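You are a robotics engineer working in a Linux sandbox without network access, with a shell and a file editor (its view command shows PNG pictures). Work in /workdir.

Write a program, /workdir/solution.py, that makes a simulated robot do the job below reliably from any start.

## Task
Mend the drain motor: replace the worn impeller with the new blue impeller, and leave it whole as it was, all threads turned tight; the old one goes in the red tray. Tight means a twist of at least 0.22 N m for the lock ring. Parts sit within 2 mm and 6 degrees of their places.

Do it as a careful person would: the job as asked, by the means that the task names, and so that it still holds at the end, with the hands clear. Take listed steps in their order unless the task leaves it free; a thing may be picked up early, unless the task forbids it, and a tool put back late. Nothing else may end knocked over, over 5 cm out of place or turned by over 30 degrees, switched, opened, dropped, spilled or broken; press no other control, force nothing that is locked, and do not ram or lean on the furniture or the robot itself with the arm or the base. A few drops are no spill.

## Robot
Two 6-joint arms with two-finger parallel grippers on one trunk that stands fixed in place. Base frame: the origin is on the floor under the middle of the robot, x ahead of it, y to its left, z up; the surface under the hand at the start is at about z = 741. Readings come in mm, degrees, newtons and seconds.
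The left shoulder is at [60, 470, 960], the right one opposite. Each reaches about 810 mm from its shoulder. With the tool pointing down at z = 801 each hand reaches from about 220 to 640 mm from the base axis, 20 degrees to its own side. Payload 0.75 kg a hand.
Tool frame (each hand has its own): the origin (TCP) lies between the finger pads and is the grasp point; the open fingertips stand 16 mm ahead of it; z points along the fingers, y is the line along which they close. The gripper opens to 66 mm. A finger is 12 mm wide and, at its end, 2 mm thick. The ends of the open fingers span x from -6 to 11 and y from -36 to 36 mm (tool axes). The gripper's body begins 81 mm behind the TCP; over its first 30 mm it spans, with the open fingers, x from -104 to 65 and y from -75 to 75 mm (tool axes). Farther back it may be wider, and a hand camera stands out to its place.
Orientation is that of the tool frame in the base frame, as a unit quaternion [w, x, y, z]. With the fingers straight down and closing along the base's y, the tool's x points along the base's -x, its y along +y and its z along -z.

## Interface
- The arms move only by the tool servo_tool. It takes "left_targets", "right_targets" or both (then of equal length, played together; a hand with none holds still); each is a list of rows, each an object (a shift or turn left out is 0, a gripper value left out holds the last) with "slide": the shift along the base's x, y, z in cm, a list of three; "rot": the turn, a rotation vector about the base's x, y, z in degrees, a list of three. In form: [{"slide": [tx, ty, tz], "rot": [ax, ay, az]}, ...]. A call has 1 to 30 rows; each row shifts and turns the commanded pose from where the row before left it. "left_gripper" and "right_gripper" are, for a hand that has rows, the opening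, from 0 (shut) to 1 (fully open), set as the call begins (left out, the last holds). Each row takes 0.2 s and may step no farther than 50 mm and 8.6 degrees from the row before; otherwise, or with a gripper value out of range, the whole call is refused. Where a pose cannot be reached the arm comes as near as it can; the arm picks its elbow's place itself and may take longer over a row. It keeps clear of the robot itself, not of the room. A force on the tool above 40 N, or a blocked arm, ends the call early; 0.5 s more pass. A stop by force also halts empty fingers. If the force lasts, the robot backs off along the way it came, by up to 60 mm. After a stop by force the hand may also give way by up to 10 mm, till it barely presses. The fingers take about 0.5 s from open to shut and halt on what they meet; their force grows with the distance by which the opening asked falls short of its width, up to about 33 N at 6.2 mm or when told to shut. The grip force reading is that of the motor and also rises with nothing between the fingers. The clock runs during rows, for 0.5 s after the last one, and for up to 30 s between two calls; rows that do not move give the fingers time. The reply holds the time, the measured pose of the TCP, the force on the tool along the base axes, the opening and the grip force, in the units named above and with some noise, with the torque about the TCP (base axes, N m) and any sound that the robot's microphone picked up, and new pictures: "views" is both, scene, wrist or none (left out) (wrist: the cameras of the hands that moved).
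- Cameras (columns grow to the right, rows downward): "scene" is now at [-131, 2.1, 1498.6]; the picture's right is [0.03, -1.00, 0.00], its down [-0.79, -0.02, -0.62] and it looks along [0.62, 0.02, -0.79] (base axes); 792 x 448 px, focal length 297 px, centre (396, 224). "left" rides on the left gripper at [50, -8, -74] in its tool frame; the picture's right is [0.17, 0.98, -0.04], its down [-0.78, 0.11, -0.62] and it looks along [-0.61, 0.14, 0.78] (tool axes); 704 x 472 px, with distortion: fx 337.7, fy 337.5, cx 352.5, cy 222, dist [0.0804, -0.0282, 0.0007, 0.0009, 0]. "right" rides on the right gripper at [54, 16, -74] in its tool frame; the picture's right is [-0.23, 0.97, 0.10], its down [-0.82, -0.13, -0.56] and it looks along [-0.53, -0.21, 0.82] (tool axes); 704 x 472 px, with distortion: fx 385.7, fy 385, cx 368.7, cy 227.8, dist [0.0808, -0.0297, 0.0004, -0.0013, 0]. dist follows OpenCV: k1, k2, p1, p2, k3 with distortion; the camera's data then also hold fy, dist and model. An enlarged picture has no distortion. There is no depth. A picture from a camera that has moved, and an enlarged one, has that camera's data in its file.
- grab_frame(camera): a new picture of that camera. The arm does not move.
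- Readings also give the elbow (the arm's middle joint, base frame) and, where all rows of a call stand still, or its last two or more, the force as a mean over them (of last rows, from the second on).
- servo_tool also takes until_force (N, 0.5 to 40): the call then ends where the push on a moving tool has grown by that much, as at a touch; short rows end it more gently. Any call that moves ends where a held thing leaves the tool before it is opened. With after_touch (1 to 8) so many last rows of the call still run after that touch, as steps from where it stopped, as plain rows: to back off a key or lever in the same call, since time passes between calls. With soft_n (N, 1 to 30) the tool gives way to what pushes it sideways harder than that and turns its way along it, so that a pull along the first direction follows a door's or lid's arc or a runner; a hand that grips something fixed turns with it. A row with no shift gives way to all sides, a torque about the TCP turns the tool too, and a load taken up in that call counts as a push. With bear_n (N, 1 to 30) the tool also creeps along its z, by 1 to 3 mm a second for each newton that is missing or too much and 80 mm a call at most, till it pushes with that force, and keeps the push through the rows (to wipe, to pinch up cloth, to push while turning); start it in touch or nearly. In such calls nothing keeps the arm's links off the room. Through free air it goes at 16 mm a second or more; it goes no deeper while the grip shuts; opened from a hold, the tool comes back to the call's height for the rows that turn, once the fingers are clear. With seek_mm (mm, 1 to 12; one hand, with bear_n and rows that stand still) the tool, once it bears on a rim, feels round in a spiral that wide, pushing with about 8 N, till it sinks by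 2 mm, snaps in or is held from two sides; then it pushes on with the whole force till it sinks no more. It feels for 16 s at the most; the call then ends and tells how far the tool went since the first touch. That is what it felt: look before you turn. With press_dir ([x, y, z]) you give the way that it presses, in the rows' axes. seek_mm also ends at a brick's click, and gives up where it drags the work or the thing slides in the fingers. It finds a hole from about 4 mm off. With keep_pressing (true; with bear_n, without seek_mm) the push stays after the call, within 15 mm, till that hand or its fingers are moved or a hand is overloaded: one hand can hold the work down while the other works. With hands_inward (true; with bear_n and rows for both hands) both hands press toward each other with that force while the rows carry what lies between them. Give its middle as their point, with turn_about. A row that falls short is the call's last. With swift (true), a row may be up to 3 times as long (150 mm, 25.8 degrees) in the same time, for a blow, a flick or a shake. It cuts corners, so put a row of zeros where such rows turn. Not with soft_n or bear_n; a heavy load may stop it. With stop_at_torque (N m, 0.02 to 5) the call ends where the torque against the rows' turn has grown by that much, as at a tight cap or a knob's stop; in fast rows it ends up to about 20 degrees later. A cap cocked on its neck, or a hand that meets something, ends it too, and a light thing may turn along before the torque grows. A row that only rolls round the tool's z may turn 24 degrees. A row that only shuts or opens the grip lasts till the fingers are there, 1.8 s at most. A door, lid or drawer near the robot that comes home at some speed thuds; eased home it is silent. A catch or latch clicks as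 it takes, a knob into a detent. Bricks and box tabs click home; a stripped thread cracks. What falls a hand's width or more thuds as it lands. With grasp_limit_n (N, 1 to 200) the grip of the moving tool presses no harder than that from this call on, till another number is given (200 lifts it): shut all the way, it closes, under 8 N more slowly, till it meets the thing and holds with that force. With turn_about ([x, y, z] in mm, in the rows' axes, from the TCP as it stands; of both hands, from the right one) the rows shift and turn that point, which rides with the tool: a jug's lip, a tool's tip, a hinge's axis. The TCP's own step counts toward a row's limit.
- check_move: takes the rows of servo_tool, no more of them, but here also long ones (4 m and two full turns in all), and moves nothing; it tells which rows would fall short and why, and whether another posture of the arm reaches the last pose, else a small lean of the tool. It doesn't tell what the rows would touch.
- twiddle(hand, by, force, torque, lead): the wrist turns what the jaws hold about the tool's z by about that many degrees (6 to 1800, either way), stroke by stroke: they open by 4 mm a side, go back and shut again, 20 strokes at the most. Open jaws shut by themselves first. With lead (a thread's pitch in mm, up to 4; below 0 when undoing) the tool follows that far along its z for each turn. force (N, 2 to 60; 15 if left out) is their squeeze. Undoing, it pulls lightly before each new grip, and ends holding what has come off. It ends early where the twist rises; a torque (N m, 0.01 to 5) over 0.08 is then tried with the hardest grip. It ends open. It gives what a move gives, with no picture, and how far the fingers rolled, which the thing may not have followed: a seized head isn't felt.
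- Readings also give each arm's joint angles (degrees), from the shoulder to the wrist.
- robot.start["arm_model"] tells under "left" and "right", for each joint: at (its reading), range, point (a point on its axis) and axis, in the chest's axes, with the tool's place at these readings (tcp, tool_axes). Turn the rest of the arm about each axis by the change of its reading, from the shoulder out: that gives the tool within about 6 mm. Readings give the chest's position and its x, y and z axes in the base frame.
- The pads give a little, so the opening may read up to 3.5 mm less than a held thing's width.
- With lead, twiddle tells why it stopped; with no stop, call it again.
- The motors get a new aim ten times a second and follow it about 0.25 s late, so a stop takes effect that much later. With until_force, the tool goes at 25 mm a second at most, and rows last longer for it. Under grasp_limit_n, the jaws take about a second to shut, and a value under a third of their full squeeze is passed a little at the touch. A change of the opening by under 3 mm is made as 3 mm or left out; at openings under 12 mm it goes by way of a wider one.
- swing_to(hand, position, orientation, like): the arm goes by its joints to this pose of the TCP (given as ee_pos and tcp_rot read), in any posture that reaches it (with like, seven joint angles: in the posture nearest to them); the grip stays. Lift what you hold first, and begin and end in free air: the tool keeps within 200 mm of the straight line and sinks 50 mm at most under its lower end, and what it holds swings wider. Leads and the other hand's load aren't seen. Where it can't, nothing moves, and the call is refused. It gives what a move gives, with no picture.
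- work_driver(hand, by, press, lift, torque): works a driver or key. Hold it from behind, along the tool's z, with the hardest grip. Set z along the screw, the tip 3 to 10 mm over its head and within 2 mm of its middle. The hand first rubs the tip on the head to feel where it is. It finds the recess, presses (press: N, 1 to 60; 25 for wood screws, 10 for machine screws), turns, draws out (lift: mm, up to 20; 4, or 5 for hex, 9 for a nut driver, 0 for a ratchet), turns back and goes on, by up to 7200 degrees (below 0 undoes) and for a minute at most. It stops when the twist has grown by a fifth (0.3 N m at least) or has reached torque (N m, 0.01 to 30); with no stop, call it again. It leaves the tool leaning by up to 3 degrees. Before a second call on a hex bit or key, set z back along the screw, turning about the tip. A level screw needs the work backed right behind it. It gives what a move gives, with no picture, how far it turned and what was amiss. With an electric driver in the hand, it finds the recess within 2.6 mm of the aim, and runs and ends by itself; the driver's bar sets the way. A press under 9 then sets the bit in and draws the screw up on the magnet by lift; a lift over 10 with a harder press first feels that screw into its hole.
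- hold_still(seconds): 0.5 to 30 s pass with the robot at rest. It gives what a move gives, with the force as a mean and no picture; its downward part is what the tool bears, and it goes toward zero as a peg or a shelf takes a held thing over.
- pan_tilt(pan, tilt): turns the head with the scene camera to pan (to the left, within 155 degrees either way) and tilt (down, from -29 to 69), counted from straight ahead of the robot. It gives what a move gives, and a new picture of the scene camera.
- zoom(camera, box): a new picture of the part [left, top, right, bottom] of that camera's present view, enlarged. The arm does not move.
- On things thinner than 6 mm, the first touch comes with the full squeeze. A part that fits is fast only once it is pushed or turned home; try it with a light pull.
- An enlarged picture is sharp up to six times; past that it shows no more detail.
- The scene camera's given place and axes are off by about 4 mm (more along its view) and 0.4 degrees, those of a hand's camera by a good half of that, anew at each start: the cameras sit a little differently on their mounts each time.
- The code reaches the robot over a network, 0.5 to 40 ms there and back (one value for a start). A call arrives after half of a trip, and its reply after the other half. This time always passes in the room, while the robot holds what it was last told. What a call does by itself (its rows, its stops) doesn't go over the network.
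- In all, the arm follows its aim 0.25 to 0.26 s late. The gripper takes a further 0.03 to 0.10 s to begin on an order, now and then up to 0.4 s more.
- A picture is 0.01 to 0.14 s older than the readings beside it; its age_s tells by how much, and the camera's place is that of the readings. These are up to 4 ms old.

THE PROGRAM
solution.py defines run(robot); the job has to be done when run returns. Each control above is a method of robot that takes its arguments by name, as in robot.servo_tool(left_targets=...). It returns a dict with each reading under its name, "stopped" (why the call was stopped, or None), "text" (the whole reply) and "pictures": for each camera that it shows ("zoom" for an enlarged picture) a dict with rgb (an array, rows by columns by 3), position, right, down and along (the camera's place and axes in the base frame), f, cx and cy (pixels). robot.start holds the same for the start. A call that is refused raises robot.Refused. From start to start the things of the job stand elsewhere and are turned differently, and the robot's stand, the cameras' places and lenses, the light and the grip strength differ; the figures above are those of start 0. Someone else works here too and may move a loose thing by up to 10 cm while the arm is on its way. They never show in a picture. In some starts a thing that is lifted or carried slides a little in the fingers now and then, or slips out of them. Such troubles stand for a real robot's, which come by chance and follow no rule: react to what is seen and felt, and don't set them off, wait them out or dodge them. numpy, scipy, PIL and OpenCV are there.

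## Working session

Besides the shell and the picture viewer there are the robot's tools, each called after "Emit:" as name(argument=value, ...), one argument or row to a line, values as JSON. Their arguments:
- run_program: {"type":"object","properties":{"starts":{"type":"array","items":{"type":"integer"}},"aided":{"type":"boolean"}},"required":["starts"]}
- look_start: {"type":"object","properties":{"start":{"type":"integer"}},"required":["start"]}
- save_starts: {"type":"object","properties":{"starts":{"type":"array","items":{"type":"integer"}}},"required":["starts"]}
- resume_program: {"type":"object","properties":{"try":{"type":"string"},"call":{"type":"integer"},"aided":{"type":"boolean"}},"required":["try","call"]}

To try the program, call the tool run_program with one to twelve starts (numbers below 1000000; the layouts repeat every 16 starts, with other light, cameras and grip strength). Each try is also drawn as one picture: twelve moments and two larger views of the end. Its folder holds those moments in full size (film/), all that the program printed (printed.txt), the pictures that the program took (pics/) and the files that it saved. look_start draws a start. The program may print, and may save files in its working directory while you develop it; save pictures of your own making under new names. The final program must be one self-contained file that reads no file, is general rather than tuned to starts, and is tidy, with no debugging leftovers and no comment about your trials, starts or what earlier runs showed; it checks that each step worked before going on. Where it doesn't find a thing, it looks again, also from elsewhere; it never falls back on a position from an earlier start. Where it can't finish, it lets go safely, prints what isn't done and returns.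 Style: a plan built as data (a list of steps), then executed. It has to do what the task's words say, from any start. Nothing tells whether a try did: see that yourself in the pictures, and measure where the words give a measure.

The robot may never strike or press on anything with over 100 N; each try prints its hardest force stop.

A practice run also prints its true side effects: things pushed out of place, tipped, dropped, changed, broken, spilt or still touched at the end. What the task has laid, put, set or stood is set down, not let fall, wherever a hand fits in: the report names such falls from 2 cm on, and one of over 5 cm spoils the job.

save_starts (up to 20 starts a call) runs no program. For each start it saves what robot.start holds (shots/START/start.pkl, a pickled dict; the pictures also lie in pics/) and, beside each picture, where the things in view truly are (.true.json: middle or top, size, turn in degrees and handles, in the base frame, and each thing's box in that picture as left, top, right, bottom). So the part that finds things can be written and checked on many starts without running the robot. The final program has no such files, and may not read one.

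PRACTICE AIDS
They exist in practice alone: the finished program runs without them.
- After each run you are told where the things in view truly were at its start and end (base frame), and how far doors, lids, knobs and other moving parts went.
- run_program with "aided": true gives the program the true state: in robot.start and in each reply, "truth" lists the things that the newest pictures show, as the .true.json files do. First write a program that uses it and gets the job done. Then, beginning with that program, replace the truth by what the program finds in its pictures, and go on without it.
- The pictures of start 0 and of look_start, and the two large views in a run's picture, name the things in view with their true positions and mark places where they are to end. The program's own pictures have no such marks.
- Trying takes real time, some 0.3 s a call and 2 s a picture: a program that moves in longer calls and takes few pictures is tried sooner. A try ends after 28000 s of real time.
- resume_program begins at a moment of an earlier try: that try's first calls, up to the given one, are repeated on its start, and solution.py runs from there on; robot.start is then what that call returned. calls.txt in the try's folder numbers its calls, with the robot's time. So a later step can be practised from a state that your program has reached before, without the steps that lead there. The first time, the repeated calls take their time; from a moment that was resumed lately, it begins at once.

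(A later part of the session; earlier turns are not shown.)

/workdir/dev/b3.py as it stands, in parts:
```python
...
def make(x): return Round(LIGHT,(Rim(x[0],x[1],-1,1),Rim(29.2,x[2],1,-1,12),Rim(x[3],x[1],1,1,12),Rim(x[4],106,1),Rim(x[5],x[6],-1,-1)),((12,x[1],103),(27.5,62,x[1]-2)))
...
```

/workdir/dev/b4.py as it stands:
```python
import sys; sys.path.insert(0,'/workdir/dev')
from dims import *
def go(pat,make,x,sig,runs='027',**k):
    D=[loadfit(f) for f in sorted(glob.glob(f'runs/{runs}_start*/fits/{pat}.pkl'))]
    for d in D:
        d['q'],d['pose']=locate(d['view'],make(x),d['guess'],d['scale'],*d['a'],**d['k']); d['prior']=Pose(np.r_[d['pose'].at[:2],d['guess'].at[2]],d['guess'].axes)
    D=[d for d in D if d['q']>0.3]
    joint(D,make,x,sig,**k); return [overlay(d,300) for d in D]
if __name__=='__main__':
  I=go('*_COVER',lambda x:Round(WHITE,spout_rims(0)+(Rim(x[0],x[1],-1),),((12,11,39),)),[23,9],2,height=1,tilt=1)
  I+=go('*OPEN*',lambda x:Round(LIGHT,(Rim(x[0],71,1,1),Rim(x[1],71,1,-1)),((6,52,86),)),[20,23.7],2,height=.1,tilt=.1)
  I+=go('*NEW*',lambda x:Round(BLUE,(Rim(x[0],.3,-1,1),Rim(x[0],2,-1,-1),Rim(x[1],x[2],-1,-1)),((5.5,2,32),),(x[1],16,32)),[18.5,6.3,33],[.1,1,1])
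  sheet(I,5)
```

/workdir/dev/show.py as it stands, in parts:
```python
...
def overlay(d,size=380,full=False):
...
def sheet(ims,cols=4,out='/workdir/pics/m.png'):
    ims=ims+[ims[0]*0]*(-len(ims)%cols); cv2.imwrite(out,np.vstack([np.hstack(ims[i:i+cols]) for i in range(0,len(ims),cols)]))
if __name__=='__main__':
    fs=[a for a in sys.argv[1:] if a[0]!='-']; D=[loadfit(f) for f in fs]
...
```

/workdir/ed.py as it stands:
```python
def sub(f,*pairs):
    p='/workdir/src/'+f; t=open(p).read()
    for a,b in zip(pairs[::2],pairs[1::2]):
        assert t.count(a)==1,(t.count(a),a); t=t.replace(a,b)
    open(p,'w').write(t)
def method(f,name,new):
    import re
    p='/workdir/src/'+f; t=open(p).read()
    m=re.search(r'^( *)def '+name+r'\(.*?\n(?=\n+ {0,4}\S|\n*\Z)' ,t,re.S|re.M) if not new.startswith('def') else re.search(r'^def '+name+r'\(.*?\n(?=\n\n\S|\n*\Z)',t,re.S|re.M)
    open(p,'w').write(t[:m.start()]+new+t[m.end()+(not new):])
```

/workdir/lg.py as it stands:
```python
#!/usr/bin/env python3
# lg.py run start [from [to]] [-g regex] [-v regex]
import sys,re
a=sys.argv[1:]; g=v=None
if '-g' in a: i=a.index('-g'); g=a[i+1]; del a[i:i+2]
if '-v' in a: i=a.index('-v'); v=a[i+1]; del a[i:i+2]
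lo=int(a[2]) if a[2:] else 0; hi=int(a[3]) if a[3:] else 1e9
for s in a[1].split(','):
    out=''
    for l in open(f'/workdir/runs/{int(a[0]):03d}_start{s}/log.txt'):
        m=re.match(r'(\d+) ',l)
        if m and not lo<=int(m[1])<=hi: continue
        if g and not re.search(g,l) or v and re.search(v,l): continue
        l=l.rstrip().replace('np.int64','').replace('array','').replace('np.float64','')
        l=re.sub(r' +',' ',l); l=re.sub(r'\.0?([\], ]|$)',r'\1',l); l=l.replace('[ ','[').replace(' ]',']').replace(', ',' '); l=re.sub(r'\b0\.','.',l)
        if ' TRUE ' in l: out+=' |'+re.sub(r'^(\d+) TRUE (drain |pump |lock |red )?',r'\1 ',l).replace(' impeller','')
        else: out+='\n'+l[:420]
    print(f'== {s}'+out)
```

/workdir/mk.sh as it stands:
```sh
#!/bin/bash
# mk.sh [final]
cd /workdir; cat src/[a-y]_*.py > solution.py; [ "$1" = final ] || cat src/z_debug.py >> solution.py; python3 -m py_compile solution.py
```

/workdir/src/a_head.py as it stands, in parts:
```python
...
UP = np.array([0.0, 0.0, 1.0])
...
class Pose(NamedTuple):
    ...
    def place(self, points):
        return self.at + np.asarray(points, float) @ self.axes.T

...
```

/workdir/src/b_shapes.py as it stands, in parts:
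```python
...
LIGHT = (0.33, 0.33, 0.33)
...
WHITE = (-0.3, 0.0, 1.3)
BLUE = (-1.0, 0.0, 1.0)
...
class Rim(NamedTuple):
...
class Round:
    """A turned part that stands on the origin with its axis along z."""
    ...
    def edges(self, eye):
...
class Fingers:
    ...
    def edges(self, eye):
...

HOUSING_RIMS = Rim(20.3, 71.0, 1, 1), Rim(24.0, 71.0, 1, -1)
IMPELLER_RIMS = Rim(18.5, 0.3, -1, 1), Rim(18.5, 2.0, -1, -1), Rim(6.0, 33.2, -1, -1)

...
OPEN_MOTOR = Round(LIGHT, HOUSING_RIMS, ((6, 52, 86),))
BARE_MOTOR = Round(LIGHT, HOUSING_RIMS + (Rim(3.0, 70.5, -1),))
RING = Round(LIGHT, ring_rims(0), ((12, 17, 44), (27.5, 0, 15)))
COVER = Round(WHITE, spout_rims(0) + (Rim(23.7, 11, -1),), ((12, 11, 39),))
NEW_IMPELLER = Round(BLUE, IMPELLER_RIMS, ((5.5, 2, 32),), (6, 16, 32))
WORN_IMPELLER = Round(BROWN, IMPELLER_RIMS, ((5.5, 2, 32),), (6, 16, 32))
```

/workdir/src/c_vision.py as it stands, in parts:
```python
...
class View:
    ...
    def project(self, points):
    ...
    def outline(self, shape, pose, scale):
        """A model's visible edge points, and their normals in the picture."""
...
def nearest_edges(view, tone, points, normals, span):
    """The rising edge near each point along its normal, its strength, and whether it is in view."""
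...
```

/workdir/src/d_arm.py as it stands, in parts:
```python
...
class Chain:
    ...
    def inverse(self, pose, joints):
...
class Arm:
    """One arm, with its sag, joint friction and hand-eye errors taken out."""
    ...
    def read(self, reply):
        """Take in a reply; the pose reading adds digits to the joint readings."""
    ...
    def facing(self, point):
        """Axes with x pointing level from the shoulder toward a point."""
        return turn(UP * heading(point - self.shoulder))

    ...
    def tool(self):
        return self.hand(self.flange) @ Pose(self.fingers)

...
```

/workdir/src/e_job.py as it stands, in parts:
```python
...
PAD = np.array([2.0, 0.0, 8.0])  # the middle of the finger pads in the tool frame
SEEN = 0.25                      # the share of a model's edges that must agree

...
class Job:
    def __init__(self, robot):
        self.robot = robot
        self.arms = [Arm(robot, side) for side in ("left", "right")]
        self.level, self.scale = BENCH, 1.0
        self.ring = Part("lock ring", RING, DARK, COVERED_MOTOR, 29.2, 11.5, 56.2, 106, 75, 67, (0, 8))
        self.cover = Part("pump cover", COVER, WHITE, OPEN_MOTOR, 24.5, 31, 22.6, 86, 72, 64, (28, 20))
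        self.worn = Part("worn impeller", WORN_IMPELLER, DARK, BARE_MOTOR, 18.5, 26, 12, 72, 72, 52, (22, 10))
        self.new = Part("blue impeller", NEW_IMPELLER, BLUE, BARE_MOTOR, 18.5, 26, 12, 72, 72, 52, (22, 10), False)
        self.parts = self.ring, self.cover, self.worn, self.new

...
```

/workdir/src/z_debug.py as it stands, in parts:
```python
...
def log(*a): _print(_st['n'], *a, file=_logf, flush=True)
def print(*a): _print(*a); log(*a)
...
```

Emit:
run_program(
  starts=[0,2,14],
  aided=true,
)

```text
start 0: the program ran to its end; ended at 623 s after 450 calls; force stops 0; side effects: dp ring is still touched; picture: runs/028_start0/film.png
truly, at the start (base frame, mm): drain motor middle [390.0, 101.0, 786.0], turned -80.0 degrees; blue impeller middle [516.0, -56.0, 768.0], turned -17.0 degrees; pump cover middle [390.0, 101.0, 833.0], turned -80.0 degrees; lock ring middle [390.0, 101.0, 819.0], turned -80.0 degrees; worn impeller middle [390.0, 101.0, 818.0], turned -80.0 degrees; scrap top [388.0, -94.0, 755.0], turned -19.0 degrees; red tray middle [388.0, -94.0, 762.0], turned -19.0 degrees; drain motor parts board middle [381.0, 61.0, 751.0], turned -93.0 degrees; drain motor leaflet middle [705.0, 67.0, 873.0], turned -92.0 degrees
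truly, at the end (base frame, mm): drain motor middle [387.0, 102.0, 786.0], turned -83.0 degrees; blue impeller middle [386.0, 103.0, 820.0], turned 20.0 degrees; pump cover middle [386.0, 101.0, 833.0], turned -79.0 degrees; lock ring middle [388.0, 101.0, 869.0], turned 146.0 degrees; worn impeller middle [381.0, -87.0, 772.0], turned -91.0 degrees; scrap top [388.0, -94.0, 755.0], turned -19.0 degrees; drain motor parts board middle [381.0, 61.0, 751.0], turned -93.0 degrees; red tray middle [388.0, -94.0, 762.0], turned -19.0 degrees; drain motor leaflet middle [705.0, 67.0, 873.0], turned -92.0 degrees
Traceback (most recent call last):
  File "solution.py", line 955, in run
    try: _run(_Robot(robot))
         ~~~~^^^^^^^^^^^^^^^
  File "solution.py", line 910, in run
    step(*args)
    ~~~~^^^^^^^
  File "solution.py", line 864, in fit
    self.see_motor(self.see_held(arm), part.under)
    ~~~~~~~~~~~~~~^^^^^^^^^^^^^^^^^^^^^^^^^^^^^^^^
  File "solution.py", line 683, in see_motor
    self.motor[:2] = self.see(view, shape, Pose(self.motor), "motor", within=10, height=0.5, tilt=0.1).at[:2]
                     ~~~~~~~~^^^^^^^^^^^^^^^^^^^^^^^^^^^^^^^^^^^^^^^^^^^^^^^^^^^^^^^^^^^^^^^^^^^^^^^^^
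  File "solution.py", line 679, in see
    raise Failed(f"the {name} is not seen where it should be")
<run_path>.Failed: the motor is not seen where it should be

start 2: the program ran to its end; ended at 333 s after 185 calls; force stops 0; side effects: none; picture: runs/028_start2/film.png
truly, at the start (base frame, mm): drain motor middle [365.0, 91.0, 785.0], turned -54.0 degrees; blue impeller middle [516.0, 51.0, 767.0], turned 129.0 degrees; pump cover middle [365.0, 91.0, 832.0], turned -54.0 degrees; lock ring middle [365.0, 91.0, 818.0], turned -54.0 degrees; worn impeller middle [365.0, 91.0, 817.0], turned -54.0 degrees; scrap top [405.0, -123.0, 754.0], turned 114.0 degrees; red tray middle [405.0, -123.0, 761.0], turned 114.0 degrees; drain motor parts board middle [389.0, 92.0, 750.0], turned -83.0 degrees; drain motor leaflet middle [708.0, 47.0, 873.0], turned -84.0 degrees
truly, at the end (base frame, mm): drain motor middle [362.0, 90.0, 785.0], turned -51.0 degrees; blue impeller middle [490.0, 112.0, 767.0], turned 125.0 degrees; pump cover middle [307.0, 212.0, 771.0], turned -48.0 degrees; lock ring middle [408.0, 218.0, 759.0], turned -172.0 degrees; worn impeller middle [408.0, -120.0, 771.0], turned -70.0 degrees; scrap top [405.0, -123.0, 754.0], turned 114.0 degrees; drain motor parts board middle [389.0, 92.0, 750.0], turned -83.0 degrees; drain motor leaflet middle [708.0, 47.0, 873.0], turned -84.0 degrees; red tray middle [405.0, -123.0, 761.0], turned 114.0 degrees
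Traceback (most recent call last):
  File "solution.py", line 955, in run
    try: _run(_Robot(robot))
         ~~~~^^^^^^^^^^^^^^^
  File "solution.py", line 910, in run
    step(*args)
    ~~~~^^^^^^^
  File "solution.py", line 859, in fit
    self.fetch(part)
    ~~~~~~~~~~^^^^^^
  File "solution.py", line 850, in fetch
    self.pick(arm, part)
    ~~~~~~~~~^^^^^^^^^^^
  File "solution.py", line 755, in pick
    part.pose = self.see(arm.look(), part.shape, part.pose, part.name, within=8)
                ~~~~~~~~^^^^^^^^^^^^^^^^^^^^^^^^^^^^^^^^^^^^^^^^^^^^^^^^^^^^^^^^
  File "solution.py", line 679, in see
    raise Failed(f"the {name} is not seen where it should be")
<run_path>.Failed: the blue impeller is not seen where it should be

start 14: the program ran to its end; ended at 555 s after 423 calls; force stops 0; side effects: dp ring is still touched; picture: runs/028_start14/film.png
truly, at the start (base frame, mm): drain motor middle [421.0, 207.0, 798.0], turned -105.0 degrees; blue impeller middle [477.0, 131.0, 780.0], turned 140.0 degrees; pump cover middle [421.0, 207.0, 844.0], turned -105.0 degrees; lock ring middle [421.0, 207.0, 830.0], turned -105.0 degrees; scrap top [381.0, 76.0, 768.0], turned 93.0 degrees; red tray middle [381.0, 76.0, 775.0], turned 93.0 degrees; drain motor leaflet middle [613.0, 356.0, 887.0], turned -71.0 degrees; drain motor parts board middle [360.0, 242.0, 764.0], turned -75.0 degrees
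truly, at the end (base frame, mm): drain motor middle [407.0, 215.0, 798.0], turned -109.0 degrees; blue impeller middle [407.0, 215.0, 829.0], turned 144.0 degrees; pump cover middle [407.0, 216.0, 844.0], turned -109.0 degrees; lock ring middle [409.0, 214.0, 880.0], turned 129.0 degrees; worn impeller middle [380.0, 80.0, 784.0], turned -120.0 degrees; scrap top [381.0, 76.0, 768.0], turned 93.0 degrees; drain motor parts board middle [360.0, 242.0, 764.0], turned -75.0 degrees; red tray middle [381.0, 76.0, 775.0], turned 93.0 degrees; drain motor leaflet middle [613.0, 356.0, 887.0], turned -71.0 degrees
Traceback (most recent call last):
  File "solution.py", line 955, in run
    try: _run(_Robot(robot))
         ~~~~^^^^^^^^^^^^^^^
  File "solution.py", line 910, in run
    step(*args)
    ~~~~^^^^^^^
  File "solution.py", line 864, in fit
    self.see_motor(self.see_held(arm), part.under)
    ~~~~~~~~~~~~~~^^^^^^^^^^^^^^^^^^^^^^^^^^^^^^^^
  File "solution.py", line 683, in see_motor
    self.motor[:2] = self.see(view, shape, Pose(self.motor), "motor", within=10, height=0.5, tilt=0.1).at[:2]
                     ~~~~~~~~^^^^^^^^^^^^^^^^^^^^^^^^^^^^^^^^^^^^^^^^^^^^^^^^^^^^^^^^^^^^^^^^^^^^^^^^^
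  File "solution.py", line 679, in see
    raise Failed(f"the {name} is not seen where it should be")
<run_path>.Failed: the motor is not seen where it should be
```

```bash
cd /workdir && ./lg.py 28 0 150 -g 'STEP|fit|HIGH|held|TRACE|height|TEXT|Fail' -v 'Fingers|move|trim 0' | cut -c1-100; cat > dev/b5.py <<'EOF'
from b4 import *
I=go('*BARE*',lambda x:Round(LIGHT,(Rim(x[0],x[1],1,1),Rim(x[2],x[3],1,-1),Rim(x[4],x[5],-1))),[20.3,71,24,71,3,70.5],2,'028',height=.1,tilt=.1)
sheet(I[:15],5)
EOF
python3 dev/b5.py
```

```text
== 0
155 fit 34 WORN_IMPELLER .09 [368.3 -97.2 779] d [-14.1 .7 15.3] tilt [-18.3 -10]
155 STEP fit blue impeller
160 fit 35 BARE_MOTOR .38 [386.6 99.7 751.5] d [-1.5 .7 -.3] tilt [0 0]
162 fit 36 BARE_MOTOR .61 [386.4 98.3 751.9] d [-1.7 -.7 .1] tilt [-0 0]
165 fit 37 BARE_MOTOR .42 [386.4 99 750.2] d [-1.8 -0 -1.6] tilt [0 -0]
167 fit 38 BARE_MOTOR .44 [385.9 100.8 752.6] d [-2.2 1.8 .8] tilt [-0 -0]
174 fit 40 NEW_IMPELLER .60 [515.8 -60.8 748.1] d [11.8 -2.8 -3.7] tilt [-1.7 -2.4]
176 fit 42 NEW_IMPELLER .48 [514.2 -59.1 748.3] d [-1.6 1.8 .2] tilt [-1.5 -3]
183 fit 43 NEW_IMPELLER .89 [510.2 -62.4 757.1] d [-.5 -.2 .7] tilt [-1.7 -.4]
183 held [4.9 -.8 32.3] [1.8 9 0]
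205 fit 44 NEW_IMPELLER .60 [290.2 24 752.2] d [.5 -1.3 2.3] tilt [-.5 .5]
207 fit 45 NEW_IMPELLER .52 [290.1 23.9 752.4] d [-.1 -.1 .3] tilt [-1.2 .3]
213 fit 46 NEW_IMPELLER .61 [290.5 25.3 766.8] d [.9 -.1 .1] tilt [.7 .2]
213 held [1.4 .3 34.3] [-.3 -.1 0]
218 fit 47 NEW_IMPELLER .65 [402.6 83.3 832.9] d [-.2 .1 .7] tilt [-.4 -.3]
218 held [1.6 .2 33.5] [-.2 -.4 0]
218 fit 48 BARE_MOTOR .47 [386.6 99.8 751.8] d [-1.5 .8 0] tilt [-0 0]
229 fit 49 NEW_IMPELLER .75 [386.7 99.9 826.7] d [-.2 .1 .2] tilt [-.1 -.1]
229 held [1.8 .1 33.4] [-.4 -.7 0]
229 fit 50 BARE_MOTOR .45 [385.3 100.5 751.8] d [-1.3 .7 -0] tilt [-0 0]
234 HIGH 13.680349825858798
237 fit 51 NEW_IMPELLER .67 [401.3 82.9 832.1] d [.2 -.2 -.4] tilt [-.1 .3]
237 held [1.5 .1 33.8] [-.1 -.3 0]
237 fit 52 BARE_MOTOR .42 [385.7 99.8 751.1] d [-.9 0 -.7] tilt [-0 0]
240 fit 53 NEW_IMPELLER .67 [385.4 99.8 826.8] d [-0 0 .7] tilt [-.3 0]
240 held [1.6 .1 33.1] [-.1 -.9 0]
240 fit 54 BARE_MOTOR .42 [384.7 100.9 751.9] d [-1.1 1 .1] tilt [-0 0]
244 HIGH 15.286446224347287
247 fit 55 NEW_IMPELLER .67 [400.8 84.6 832.7] d [-.1 .2 -.6] tilt [.6 .4]
247 held [1.8 .2 33.7] [-.1 -.4 0]
247 fit 56 BARE_MOTOR .38 [385.3 99.9 751.8] d [-.4 0 0] tilt [0 -0]
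264 fit 57 NEW_IMPELLER .67 [385.7 99 828.5] d [.1 -0 .3] tilt [-.6 -.7]
264 held [1.7 .3 33.5] [-.3 -.9 0]
264 fit 58 BARE_MOTOR .46 [384.5 100.9 752.2] d [-.8 1.1 .4] tilt [-0 0]
273 HIGH 2.355555235534439
278 fit 59 NEW_IMPELLER .38 [386.3 99.5 803.7] d [1 -.4 1.1] tilt [-1.7 -.6]
278 STEP fit pump cover
280 fit 60 OPEN_MOTOR .41 [385.3 100.6 752.1] d [0 .7 .4] tilt [-0 -0]
282 fit 61 OPEN_MOTOR .84 [385.5 98.5 751.8] d [.2 -1.4 -0] tilt [-0 -0]
285 fit 62 OPEN_MOTOR .49 [386.9 100 751.8] d [1.6 .1 -0] tilt [-0 0]
287 fit 63 OPEN_MOTOR .61 [385 100.7 752.2] d [-.3 .8 .4] tilt [-0 -0]
292 fit 64 COVER .67 [431.2 227.8 753.2] d [.4 .4 -1.1] tilt [1 1.8]
294 fit 65 COVER .61 [431.3 227.5 753.6] d [.1 -.3 .4] tilt [.8 1.6]
304 fit 66 COVER .43 [433.3 226.5 776.5] d [-.1 .2 .5] tilt [.6 1.3]
304 held [2.3 -.1 38.5] [.5 1.6 0]
308 fit 67 COVER .47 [401.2 79.1 853.4] d [-.1 .2 .1] tilt [.5 .2]
308 held [2.5 -0 38.3] [.3 1.7 0]
308 fit 68 OPEN_MOTOR .34 [385.4 100 752.1] d [.1 .1 .3] tilt [0 -0]
318 fit 69 COVER .47 [385.6 99.4 826.2] d [.2 -.7 -.1] tilt [-.4 -.2]
318 held [1.9 -.4 38.5] [.4 1 0]
318 fit 70 OPEN_MOTOR .33 [384.7 100.8 751.9] d [-.7 .8 .1] tilt [0 0]
321 HIGH 6.627770195730022
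324 fit 71 COVER .55 [403.8 79.6 857.1] d [-.5 .8 .5] tilt [.6 .5]
324 held [2.8 -.2 38] [.3 2 0]
324 fit 72 OPEN_MOTOR .30 [385.5 99.9 751.9] d [0 -0 .1] tilt [0 -0]
340 fit 73 COVER .48 [385.3 99.1 827.2] d [-.2 -.3 -.1] tilt [-.5 .2]
340 held [2.7 -.6 38.1] [.6 1.9 0]
340 fit 74 OPEN_MOTOR .27 [383.9 102.6 751.8] d [-1.6 2.7 -0] tilt [0 -0]
343 HIGH 6.974452079643925
346 fit 75 COVER .46 [403.7 80.3 854] d [.2 .4 .4] tilt [.2 -.2]
346 held [2.9 -.2 37.7] [.3 1.8 0]
346 fit 76 OPEN_MOTOR .27 [385.3 100 751.8] d [-.1 .1 .1] tilt [0 0]
353 fit 77 COVER .46 [385.7 99 824.2] d [-.1 -.4 -.1] tilt [0 .2]
353 held [2.6 -.5 37.8] [.5 2 0]
353 fit 78 OPEN_MOTOR .33 [384.6 100.9 751.9] d [-.8 .9 .2] tilt [0 0]
355 HIGH 7.567274084664291
358 fit 79 COVER .50 [402.6 80.5 855.7] d [-.2 .4 .2] tilt [-.2 -0]
358 held [3.1 -.4 37.7] [.5 1.8 0]
358 fit 80 OPEN_MOTOR .28 [385.3 100.2 751.9] d [-0 .2 .1] tilt [0 -0]
376 fit 81 COVER .47 [384.3 100.9 826.9] d [-.1 -.2 -.5] tilt [.1 1]
376 held [3 -.6 38.2] [1 2 0]
376 fit 82 OPEN_MOTOR .16 [383.8 102.8 751.8] d [-1.6 2.5 -0] tilt [-0 -0]
379 HIGH 7.232319615911592
382 fit 83 COVER .45 [405.1 79.5 855.3] d [.6 .1 .2] tilt [-0 -.3]
382 held [2.7 -.2 38.1] [.6 1.6 0]
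382 fit 84 OPEN_MOTOR .26 [385.4 99.9 751.8] d [.1 -.3 -0] tilt [0 -0]
399 fit 85 COVER .44 [385.4 99 826.1] d [-.5 0 .1] tilt [.1 -.1]
399 held [3 -.5 37.9] [.8 1.9 0]
399 fit 86 OPEN_MOTOR .30 [384.4 101.1 751.9] d [-1 1.1 .1] tilt [0 0]
402 HIGH 7.435644156641274
405 fit 87 COVER .50 [405.1 79.4 855.7] d [.6 .5 .2] tilt [.8 -.7]
405 held [2.9 .3 37.8] [-.2 1.8 0]
405 fit 88 OPEN_MOTOR .32 [385.5 99.8 751.9] d [.1 -.1 .1] tilt [0 -0]
414 fit 89 COVER .47 [384.5 99 826.1] d [-.3 -.5 -.1] tilt [-.7 .7]
414 held [2.8 -.2 37.9] [.5 1.8 0]
414 fit 90 OPEN_MOTOR .23 [383.8 102.6 751.8] d [-1.7 2.8 -0] tilt [0 -0]
417 HIGH 6.861944178891804
423 fit 91 COVER .62 [384 100.7 816.5] d [-1.5 .9 2.2] tilt [1.8 3.2]
423 STEP fit lock ring
427 fit 92 RING .58 [305.9 207.7 752.7] d [.3 .7 -.5] tilt [-.1 .4]
429 fit 93 RING .53 [305.9 207.5 752.6] d [-0 -.2 -.1] tilt [-.1 .4]
434 fit 94 RING .74 [305.1 206.8 774.2] d [-.3 0 .3] tilt [-.4 0]
434 held [2.7 .3 19.6] [0 .2 0]
439 fit 95 RING .62 [386.4 100.2 862.9] d [0 -.1 -0] tilt [-.1 .1]
439 held [2.6 .2 19.7] [.2 .2 0]
439 fit 96 COVERED_MOTOR .26 [386.9 99 751.8] d [1.4 -.8 0] tilt [0 -0]
444 fit 97 RING .54 [386.9 98.7 828.8] d [-.1 -0 0] tilt [-.1 -.1]
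444 held [2.7 .1 19.6] [.1 .3 0]
444 fit 98 COVERED_MOTOR .68 [386.5 98.8 752.5] d [-.5 -.2 .7] tilt [-0 0]
447 HIGH 7.018230957280707
450 fit 99 RING .65 [386.9 98.7 862.5] d [-.2 -.1 -.1] tilt [-.2 -.1]
450 held [2.8 -0 19.7] [.2 .2 0]
450 fit 100 COVERED_MOTOR .24 [387.8 97.7 751.7] d [.9 -1.2 -.1] tilt [0 0]
 File "solution.py" line 864 in fit
 self.see_motor(self.see_held(arm) part.under)
 self.motor[:2] = self.see(view shape Pose(self.motor) "motor" within=10 height=.5 tilt=.1).at[:2]
 raise Failed(f"the {name} is not seen where it should be")
<run_path>.Failed: the motor is not seen where it should be
dims [23.34 56.97 27.27 54.08  3.45 55.77] sd [0.21 1.21 0.21 1.04 0.06 1.04] q [0.06 0.03 0.05 0.04 0.15 0.03 0.06 0.13 0.07 0.1  0.05 0.02 0.04 0.07 0.08 0.03 0.07 0.07 0.13 0.09 0.11 0.04 0.06 0.03 0.05 0.2  0.11 0.06 0.05 0.04]
```

View /workdir/pics/m.png

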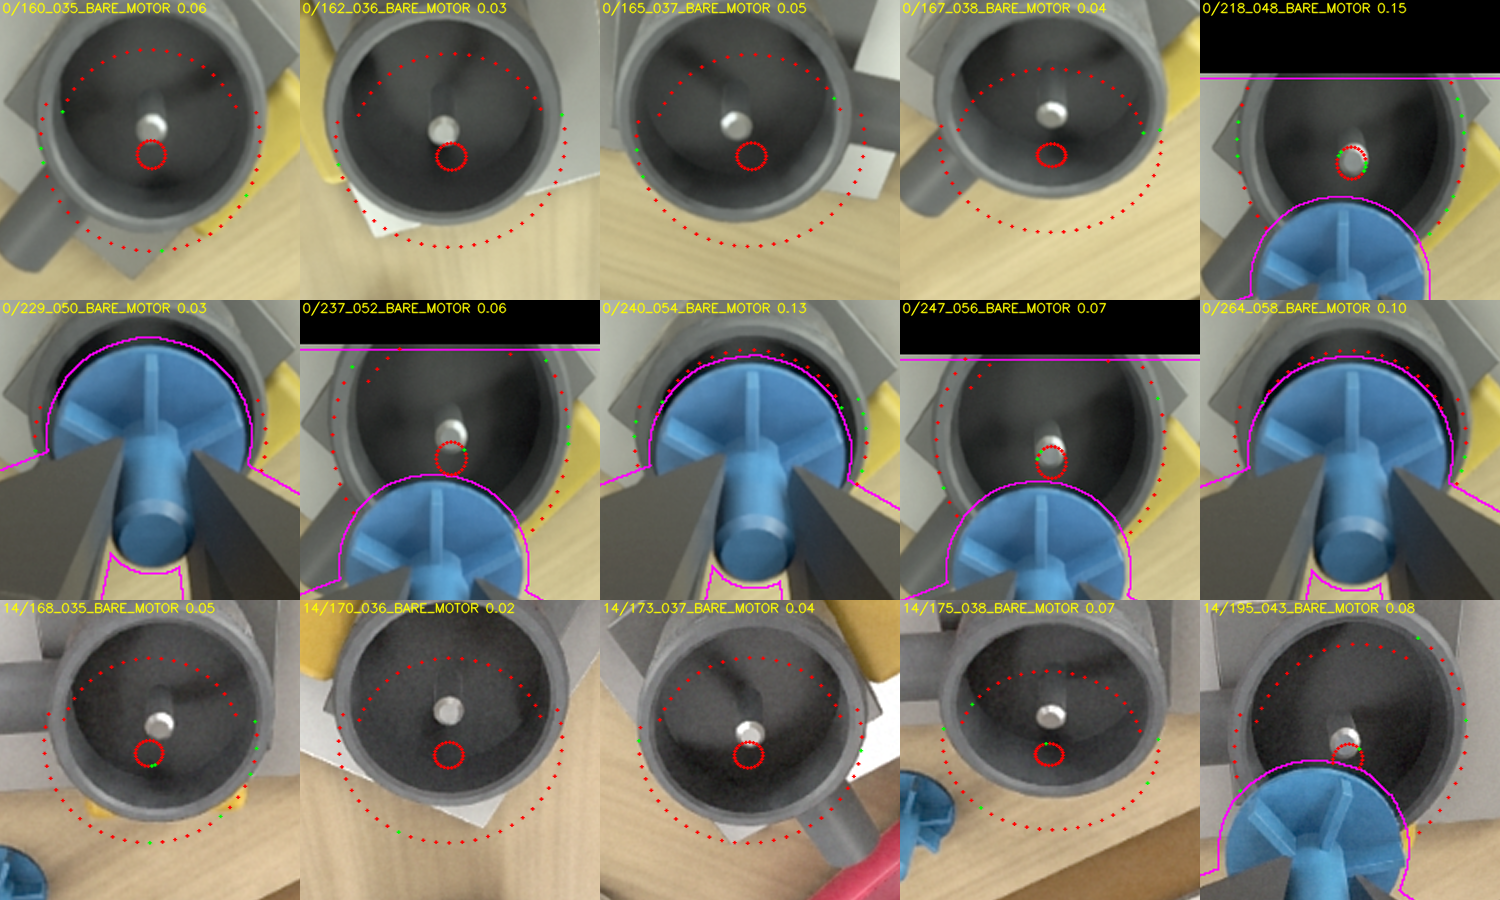

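```bash
cd /workdir && cat > dev/bundle.py <<'EOF'
import sys; sys.path.insert(0,'/workdir/dev')
from show import *
def bundle(G,make,x,sig,spans=(6,4,3,2,2),zsig=0.3):
    n=len(x); x0=np.array(x,float); D=[(g,d) for g,grp in enumerate(G) for d in grp]
    y=np.r_[x0,np.concatenate([np.r_[np.mean([d['pose'].at[:2] for d in grp],0),0] for grp in G]),np.zeros(3*len(D))]; m=n+3*len(G)
    def pose(y,i):
        g,d=D[i]; return Pose(y[n+3*g:n+3*g+3]+UP*d['guess'].at[2]+y[m+3*i:m+3*i+3])
    for span in spans:
        E=[]
        for i,(g,d) in enumerate(D):
            v=d['view']; sh=make(y[:n]); p=pose(y,i); P,nr=v.outline(sh,p,d['scale']); e,st,cl=nearest_edges(v,v.rgb@np.float32(sh.tone),P,nr,span)
            eye=p.inverse().place(v.camera.at)/d['scale']; E.append((eye,sh.edges(eye)[3],e,nr,st,cl))
        def parts(y):
            sh=make(y[:n]); return [((d['view'].project(pose(y,i).place(sh.edges(E[i][0])[0][E[i][1]]*d['scale']))-E[i][2])*E[i][3]).sum(1) for i,(g,d) in enumerate(D)]
        def res(y):
            r=np.concatenate([2*np.sqrt(e[4])*r/(1+(r/(0.3*span))**2)**0.4 for r,e in zip(parts(y),E)])
            return np.r_[r,(y[:n]-x0)/sig,y[n+2:m:3]/zsig,y[m:]/0.1]
        y=least_squares(res,y,max_nfev=6).x
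    for i,((g,d),r) in enumerate(zip(D,parts(y))):
        d['shape']=make(y[:n]); d['pose']=pose(y,i); d['q']=(np.sqrt(E[i][4])*np.exp(-.7*r**2)).sum()/max(30,E[i][5].sum())
    print('dims',y[:n],'z',y[n+2:m:3],'view offs',y[m:].reshape(-1,3).std(0),'q',np.round([d['q'] for g,d in D],2)); return [overlay(d,300) for g,d in D]
def groups(pat,runs='028'):
    G=[]
    for r in sorted(glob.glob(f'runs/{runs}_start*')):
        D=[d for d in map(loadfit,sorted(glob.glob(f'{r}/fits/{pat}.pkl')))]
        while D:
            g=[d for d in D if np.allclose(d['guess'].at,D[0]['guess'].at)]; D=D[len(g):]
            if len(g)>=4: G.append(g[:4])
    return G
if __name__=='__main__':
    I=bundle(groups('*BARE*'),lambda x:Round(LIGHT,(Rim(x[0],x[1],1,1),Rim(x[2],x[3],1,-1),Rim(x[4],x[5],-1))),[20.3,71,24,71,3,70.5],3)
    sheet(I[:10],5)
EOF
python3 dev/bundle.py
```

```text
dims [20.57 68.74 24.45 69.29  2.98 71.33] z [-0.22  0.06  0.13] view offs [0.14 0.11 0.06] q [0.44 0.71 0.49 0.49 0.66 0.78 0.66 0.78 0.66 0.78 0.57 0.74]
```

View /workdir/pics/m.png

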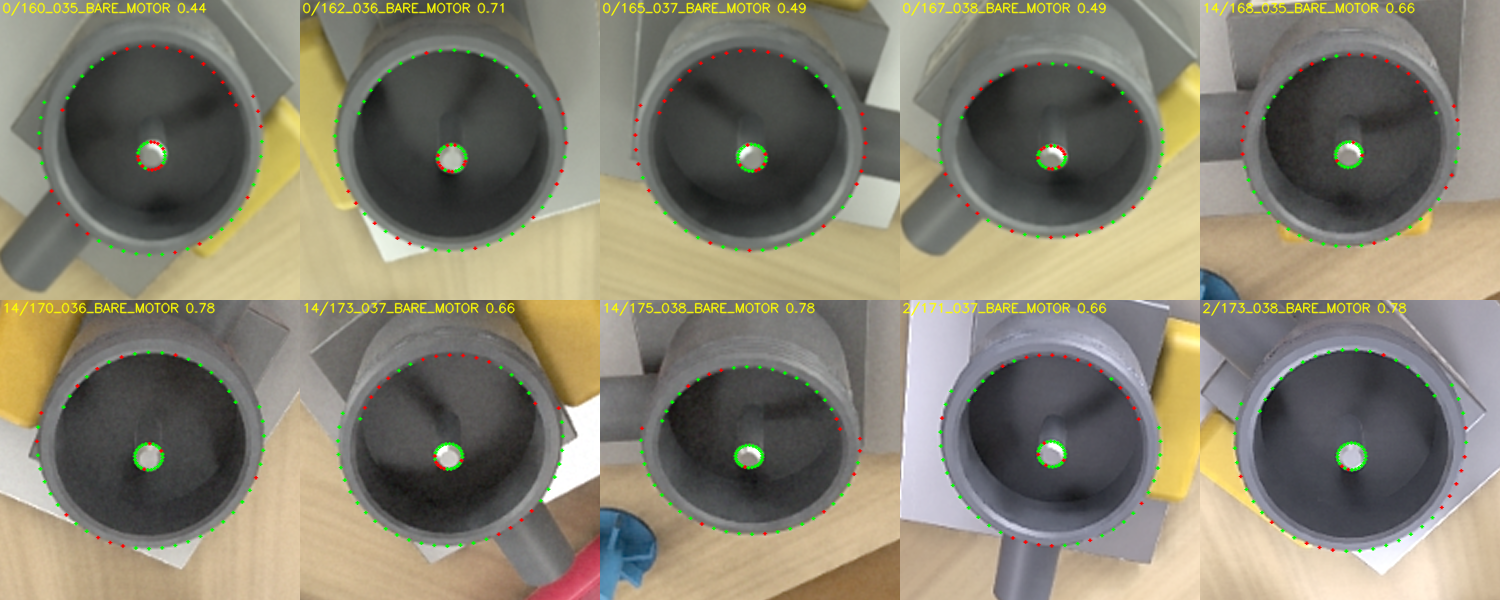

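```bash
cd /workdir && cat > dev/b6.py <<'EOF'
from bundle import *
I=bundle(groups('*COVERED*'),lambda x:Round(WHITE,(Rim(x[0],x[1],1),Rim(x[2],x[3],-1,-1),Rim(x[4],x[5],-1,1),Rim(x[6],x[7],-1,-1)),((12,74,103),)),[8.77,106,12.05,104.6,24,70.5,24,73.5],3)[::3]
G=groups('*OPEN*'); G=[G[1],G[3]]
I+=bundle(G,lambda x:Round(BLUE,(Rim(x[0],x[1],-1,-1),),(),(x[2],76,84)),[6,85,6],3)[:6]
sheet(I[:10],5)
EOF
python3 dev/b6.py; ./lg.py 28 0 264 278 -g 'lower|TRUE (blue|drain)'; ./lg.py 28 14 -g 'STEP|HIGH|TRUE drain motor \['
```

```text
dims [  8.75 106.13  11.99 104.92  24.29  70.28  24.32  74.39] z [-0.15  0.05  0.12] view offs [0.15 0.16 0.06] q [0.75 0.7  0.76 0.77 0.74 0.7  0.77 0.82 0.72 0.78 0.71 0.82]
dims [ 6.4  87.03  6.49] z [-0.02  0.04] view offs [0.05 0.03 0.02] q [0.32 0.39 0.62 0.52 0.38 0.13 0.05 0.3 ]
== 0 |265 blue [385 104 839] 20 0
265 move lower l [386.7 97.6 859] err [-1.7 1.8 -1.7] [.5 .4 -0] F [1.1 -.2 2.2] T .04 .06 .01 w 11.2 q6 -0 |266 blue [384 104 837] 20 1
266 move lower l [386.7 97.6 856] err [-2.1 2.4 -.5] [.6 .5 -0] F [-4.9 6.6 5.8] T -.06 -.01 .04 w 11.2 q6 -0 |267 blue [386 103 834] 20 0
267 move lower l [386.7 97.6 853] err [-.3 1 0] [.3 .1 -.1] F [-3.3 4.5 4] T -.01 .06 .06 w 11.2 q6 -0 |268 blue [386 102 833] 20 0
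268 move lower l [386.7 97.6 850] err [-.2 .8 1.9] [.2 .1 -0] F [-.3 -.6 5.6] T .09 -.01 .04 w 11.2 q6 -0 |269 blue [386 103 831] 20 1
269 move lower l [386.7 97.6 847] err [-.2 .9 2.1] [-.1 -.1 0] F [1 -1.3 6.6] T .05 -.01 .04 w 11.2 q6 -0 |270 blue [386 103 827] 20 0
270 move lower l [386.7 97.6 844] err [-.3 .5 1.7] [-0 0 0] F [-1.9 3.5 3.1] T .18 .07 .02 w 11.2 q6 -0 |271 blue [387 102 825] 20 1
271 move lower l [386.7 97.6 841] err [.2 .4 2.6] [-0 -.1 .1] F [-.1 1.2 6.8] T .11 .1 -.07 w 11.2 q6 -0 |272 blue [386 102 822] 20 1
272 move lower l [386.7 97.6 838] err [-.2 .8 2.2] [-.3 -.3 .1] F [1.9 .5 5.6] T .06 -.01 .06 w 11.2 q6 -0 |273 blue [386 102 820] 20 1
273 move lower l [386.7 97.6 835] err [-.1 .6 3.4] [-.1 -.2 0] F [-3.5 6 4.2] T .05 .09 -.02 w 11.2 q6 -0
== 14
0 STEP measure_motor |1 motor [421 207 798] -105 0 [112 84 67]
19 STEP set_aside lock ring |33 motor [422 207 798] -105 0 |34 motor [421 207 798] -105 0 |37 motor [421 207 798] -106 0 |52 motor [420 207 798] -106 0 |68 motor [416 210 799] -106 2 |69 motor [416 210 799] -106 1 |70 motor [417 210 799] -106 1 |71 motor [416 210 798] -106 0
95 STEP set_aside pump cover
128 STEP discard
164 STEP fit blue impeller
208 HIGH 15.033806320740837 |209 motor [413 211 798] -107 0
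231 HIGH 16.348781317979387 |232 motor [411 213 798] -107 0
255 HIGH 16.129887341953463
280 HIGH 17.288932113596957 |281 motor [410 213 798] -108 0
302 HIGH 13.131617267679758 |303 motor [407 215 798] -109 0
326 HIGH 14.168938702748505
332 STEP fit pump cover
381 HIGH 1.9274360865269955
386 STEP fit lock ring
420 HIGH 7.312953412199249
```

View /workdir/pics/m.png

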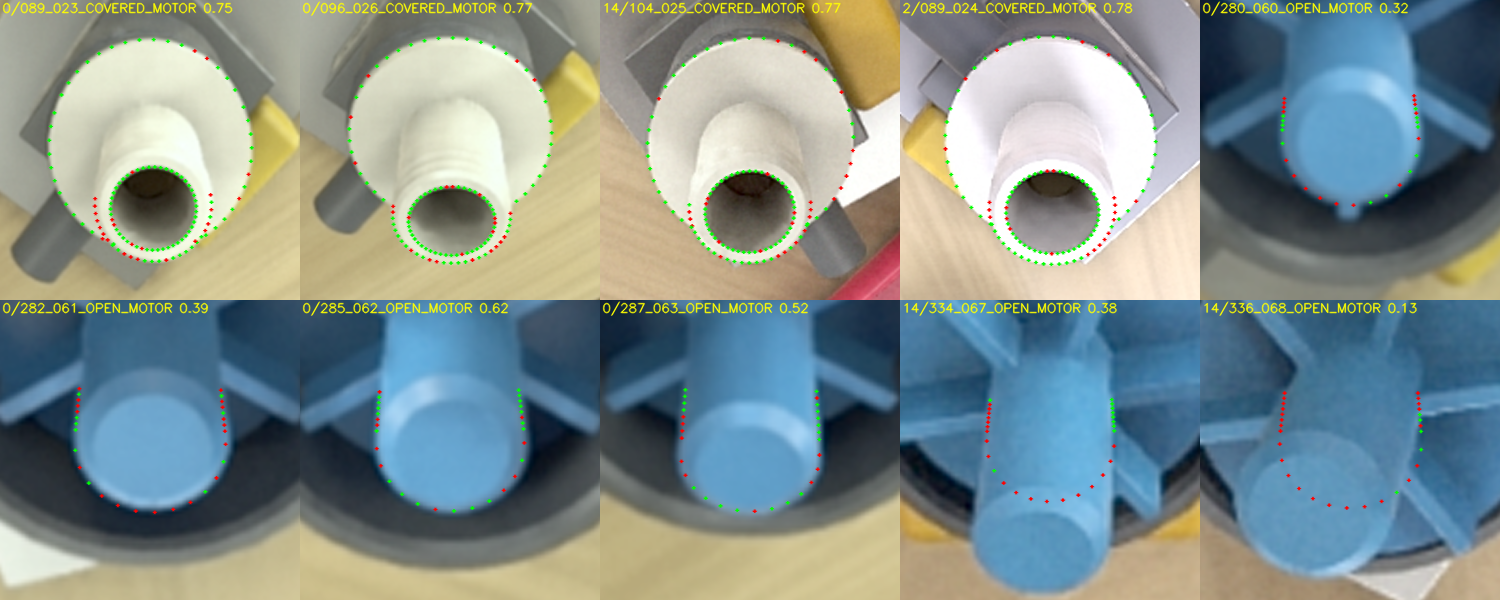

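```bash
cd /workdir && python3 - <<'EOF'
from ed import *
sub('b_shapes.py',"Rim(20.3, 71.0, 1, 1), Rim(24.0, 71.0, 1, -1)","Rim(20.57, 68.75, 1, 1), Rim(24.45, 69.3, 1, -1)","Rim(3.0, 70.5, -1)","Rim(3.0, 71.3, -1)",
"(Rim(23.7, 11, -1),), ((12, 11, 39),))","(Rim(24.3, 6.25, -1, 1), Rim(24.3, 10.3, -1, -1)), ((12, 11, 39),))",
"Rim(6.0, 33.2, -1, -1)","Rim(6.45, 32.9, -1, -1)","BLUE, IMPELLER_RIMS, ((5.5, 2, 32),), (6, 16, 32)","BLUE, IMPELLER_RIMS, ((6, 2, 32),), (6.5, 20, 32)",
"BROWN, IMPELLER_RIMS, ((5.5, 2, 32),), (6, 16, 32)","BROWN, IMPELLER_RIMS, ((6, 2, 32),), (6.5, 20, 32)")
import re
t=open('src/e_job.py').read(); t=re.sub(r'.*gather\(self.*\n','',t); t=t.replace("22.6, 86, 72, 64","22.6, 86, 70, 64").replace("106, 75, 67, (0, 8)","106, 74.5, 67.5, (0, 8)").replace("SEEN = 0.25","SEEN = 0.20"); open('src/e_job.py','w').write(t)
open('src/z_debug.py','a').write('''_servo = Arm.servo
def _s(self, aims, *a, **k):
    j = self.joints; p = self.tool.at; _servo(self, aims, *a, **k)
    log('    J', _sys._getframe(1).f_code.co_name, 'dq', (100 * (self.joints - j)).astype(int)[:5], 'lag', (100 * (self.aim - self.joints)).astype(int), 'sag', (100 * self.sag).astype(int)[:5], 'dp', (self.tool.at - p) @ self.facing(p))
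Arm.servo = _s
''')
EOF
./mk.sh; sed -i "s/        if g and not/        if ' J ' in l and not (g and 'J ' in g): continue\n        if g and not/" lg.py
```

```text
(no output)
```

Emit:
run_program(
  starts=[0,14],
  aided=true,
)

```text
start 0: the program ran to its end; ended at 930 s after 617 calls; force stops 0; side effects: none; picture: runs/029_start0/film.png
truly, at the start (base frame, mm): drain motor middle [390.0, 101.0, 786.0], turned -80.0 degrees; blue impeller middle [516.0, -56.0, 768.0], turned -17.0 degrees; pump cover middle [390.0, 101.0, 833.0], turned -80.0 degrees; lock ring middle [390.0, 101.0, 819.0], turned -80.0 degrees; worn impeller middle [390.0, 101.0, 818.0], turned -80.0 degrees; scrap top [388.0, -94.0, 755.0], turned -19.0 degrees; red tray middle [388.0, -94.0, 762.0], turned -19.0 degrees; drain motor parts board middle [381.0, 61.0, 751.0], turned -93.0 degrees; drain motor leaflet middle [705.0, 67.0, 873.0], turned -92.0 degrees
truly, at the end (base frame, mm): drain motor middle [385.0, 107.0, 786.0], turned -84.0 degrees; blue impeller middle [385.0, 107.0, 819.0], turned 18.0 degrees; pump cover middle [385.0, 107.0, 833.0], turned -89.0 degrees; lock ring middle [385.0, 107.0, 819.0], turned -148.0 degrees; worn impeller middle [392.0, -89.0, 772.0], turned -81.0 degrees; scrap top [388.0, -93.0, 755.0], turned -19.0 degrees; red tray middle [388.0, -93.0, 762.0], turned -19.0 degrees

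start 14: the program ran to its end; ended at 845 s after 605 calls; force stops 0; side effects: none; picture: runs/029_start14/film.png
truly, at the start (base frame, mm): drain motor middle [421.0, 207.0, 798.0], turned -105.0 degrees; blue impeller middle [477.0, 131.0, 780.0], turned 140.0 degrees; pump cover middle [421.0, 207.0, 844.0], turned -105.0 degrees; lock ring middle [421.0, 207.0, 830.0], turned -105.0 degrees; scrap top [381.0, 76.0, 768.0], turned 93.0 degrees; red tray middle [381.0, 76.0, 775.0], turned 93.0 degrees; drain motor leaflet middle [613.0, 356.0, 887.0], turned -71.0 degrees; drain motor parts board middle [360.0, 242.0, 764.0], turned -75.0 degrees
truly, at the end (base frame, mm): drain motor middle [416.0, 210.0, 798.0], turned -107.0 degrees; blue impeller middle [416.0, 210.0, 831.0], turned 121.0 degrees; pump cover middle [416.0, 210.0, 844.0], turned -124.0 degrees; lock ring middle [416.0, 210.0, 830.0], turned -76.0 degrees; worn impeller middle [382.0, 78.0, 784.0], turned -119.0 degrees; scrap top [381.0, 76.0, 768.0], turned 93.0 degrees; drain motor parts board middle [360.0, 242.0, 764.0], turned -75.0 degrees; drain motor leaflet middle [613.0, 356.0, 887.0], turned -71.0 degrees; red tray middle [381.0, 76.0, 775.0], turned 93.0 degrees
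```

```bash
cd /workdir && ./lg.py 29 0,14 100 -g 'STEP|HIGH|TRACE|height|TEXT|Fail'
```

```text
== 0
114 STEP discard
145 STEP fit blue impeller
209 HIGH 11.720799030269063
235 HIGH 5.559303973945475
259 HIGH 17.731569585839793
274 HIGH 14.046574464540754
297 HIGH 2.613414480372512
302 STEP fit pump cover
341 HIGH 1.1414096080970921
346 STEP fit lock ring
373 HIGH 5.668110625883401
386 HIGH .709491512669274
391 STEP tighten
393 RING height 68
444 TRACE [(.1 -.4) (.13 -.5) (.13 -.7) (.11 -.7) (.11 -.5) (.1 -.3) (.11 -.6) (.12 -.6) (.11 -.1)] [(.12 -.7) (.13 -.6) (.11 -.5) (.11 -.1) (.14 -.5) (.11 -.4) (.13 -.4) (.15 -.3)]
450 RING height 66.3
500 TRACE [(.16 -.6) (.08 -.4) (.09 -.1) (.14 -.6) (.17 -.6) (.17 -.9) (.13 -.5) (.16 -.6) (.13 -.6)] [(.13 -.9) (.13 -.3) (.12 -.4) (.13 -.6) (.14 -.6) (.1 -.3) (.18 -.6) (.11 -.4)]
506 RING height 64.8
566 TRACE [(.16 -.3) (.19 -.4) (.12 -.4) (.14 -.3) (.15 -.5) (.14 -.2) (.1 -.1) (.07 -.3) (.11 -.5)] [(.09 -.5) (.1 -.4) (.1 -.4) (.11 -.5) (.1 -.6) (.12 -.6) (.09 -.4) (.12 -.5)]
572 RING height 63.5
611 TRACE [(.17 -.4) (.15 -.6) (.16 -.7) (.14 -.5) (.13 -.8) (.16 -.9) (.11 -.6)] [(.16 -.8) (.11 -.3) (.18 -.9) (.13 -.7) (.11 -.6) (.15 -.5) (.37 -.8) (.72 -1.7)]
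== 14
113 STEP discard
139 STEP fit blue impeller
179 HIGH 17.293952702717434
203 HIGH 18.395014805806113
218 HIGH 17.66852159597238
228 HIGH 15.949971983011437
253 HIGH 17.74747139887029
275 HIGH 19.712280669547226
281 STEP fit pump cover
318 HIGH .8728269309469852
323 STEP fit lock ring
357 HIGH 6.74426458587061
383 HIGH -.0065296481458290145
388 STEP tighten
390 RING height 67.5
453 TRACE [(.12 -.6) (.07 -.2) (.11 -.6) (.11 -.4) (.06 -.0) (.15 .0) (.11 -.0) (.13 .0) (.1 -.1)] [(.03 -.2) (.06 .0) (.11 -.5) (.1 -.1) (.13 -.0) (.09 -.2) (.15 -.3) (.09 -.4)]
459 RING height 66
510 TRACE [(.06 -.6) (.05 -.6) (.05 -.2) (.06 .0) (.09 -.5) (.09 .3) (.11 .1) (.1 .0) (.13 -.4)] [(.11 .3) (.1 -.4) (.1 -.2) (.13 -.4) (.08 -.4) (.14 -.4) (.08 -.2) (.06 -.2)]
516 RING height 64.5
571 TRACE [(.07 -.1) (.11 -.4) (.06 -.3) (.07 .4) (.06 .3) (.13 .6) (.1 .3) (.06 .6) (.09 .4)] [(.05 .1) (.03 .2) (.12 .4) (.09 .4) (.08 -.1) (.09 .2) (.1 .4) (.1 .1)]
577 RING height 62.9
599 TRACE [(.05 .0) (.11 -.1) (.09 .1) (.11 .4)] [(.1 .4) (.12 .1) (.11 .2) (.12 .3) (.11 .4) (.08 .4) (.25 .0) (.5 -.4)]
```

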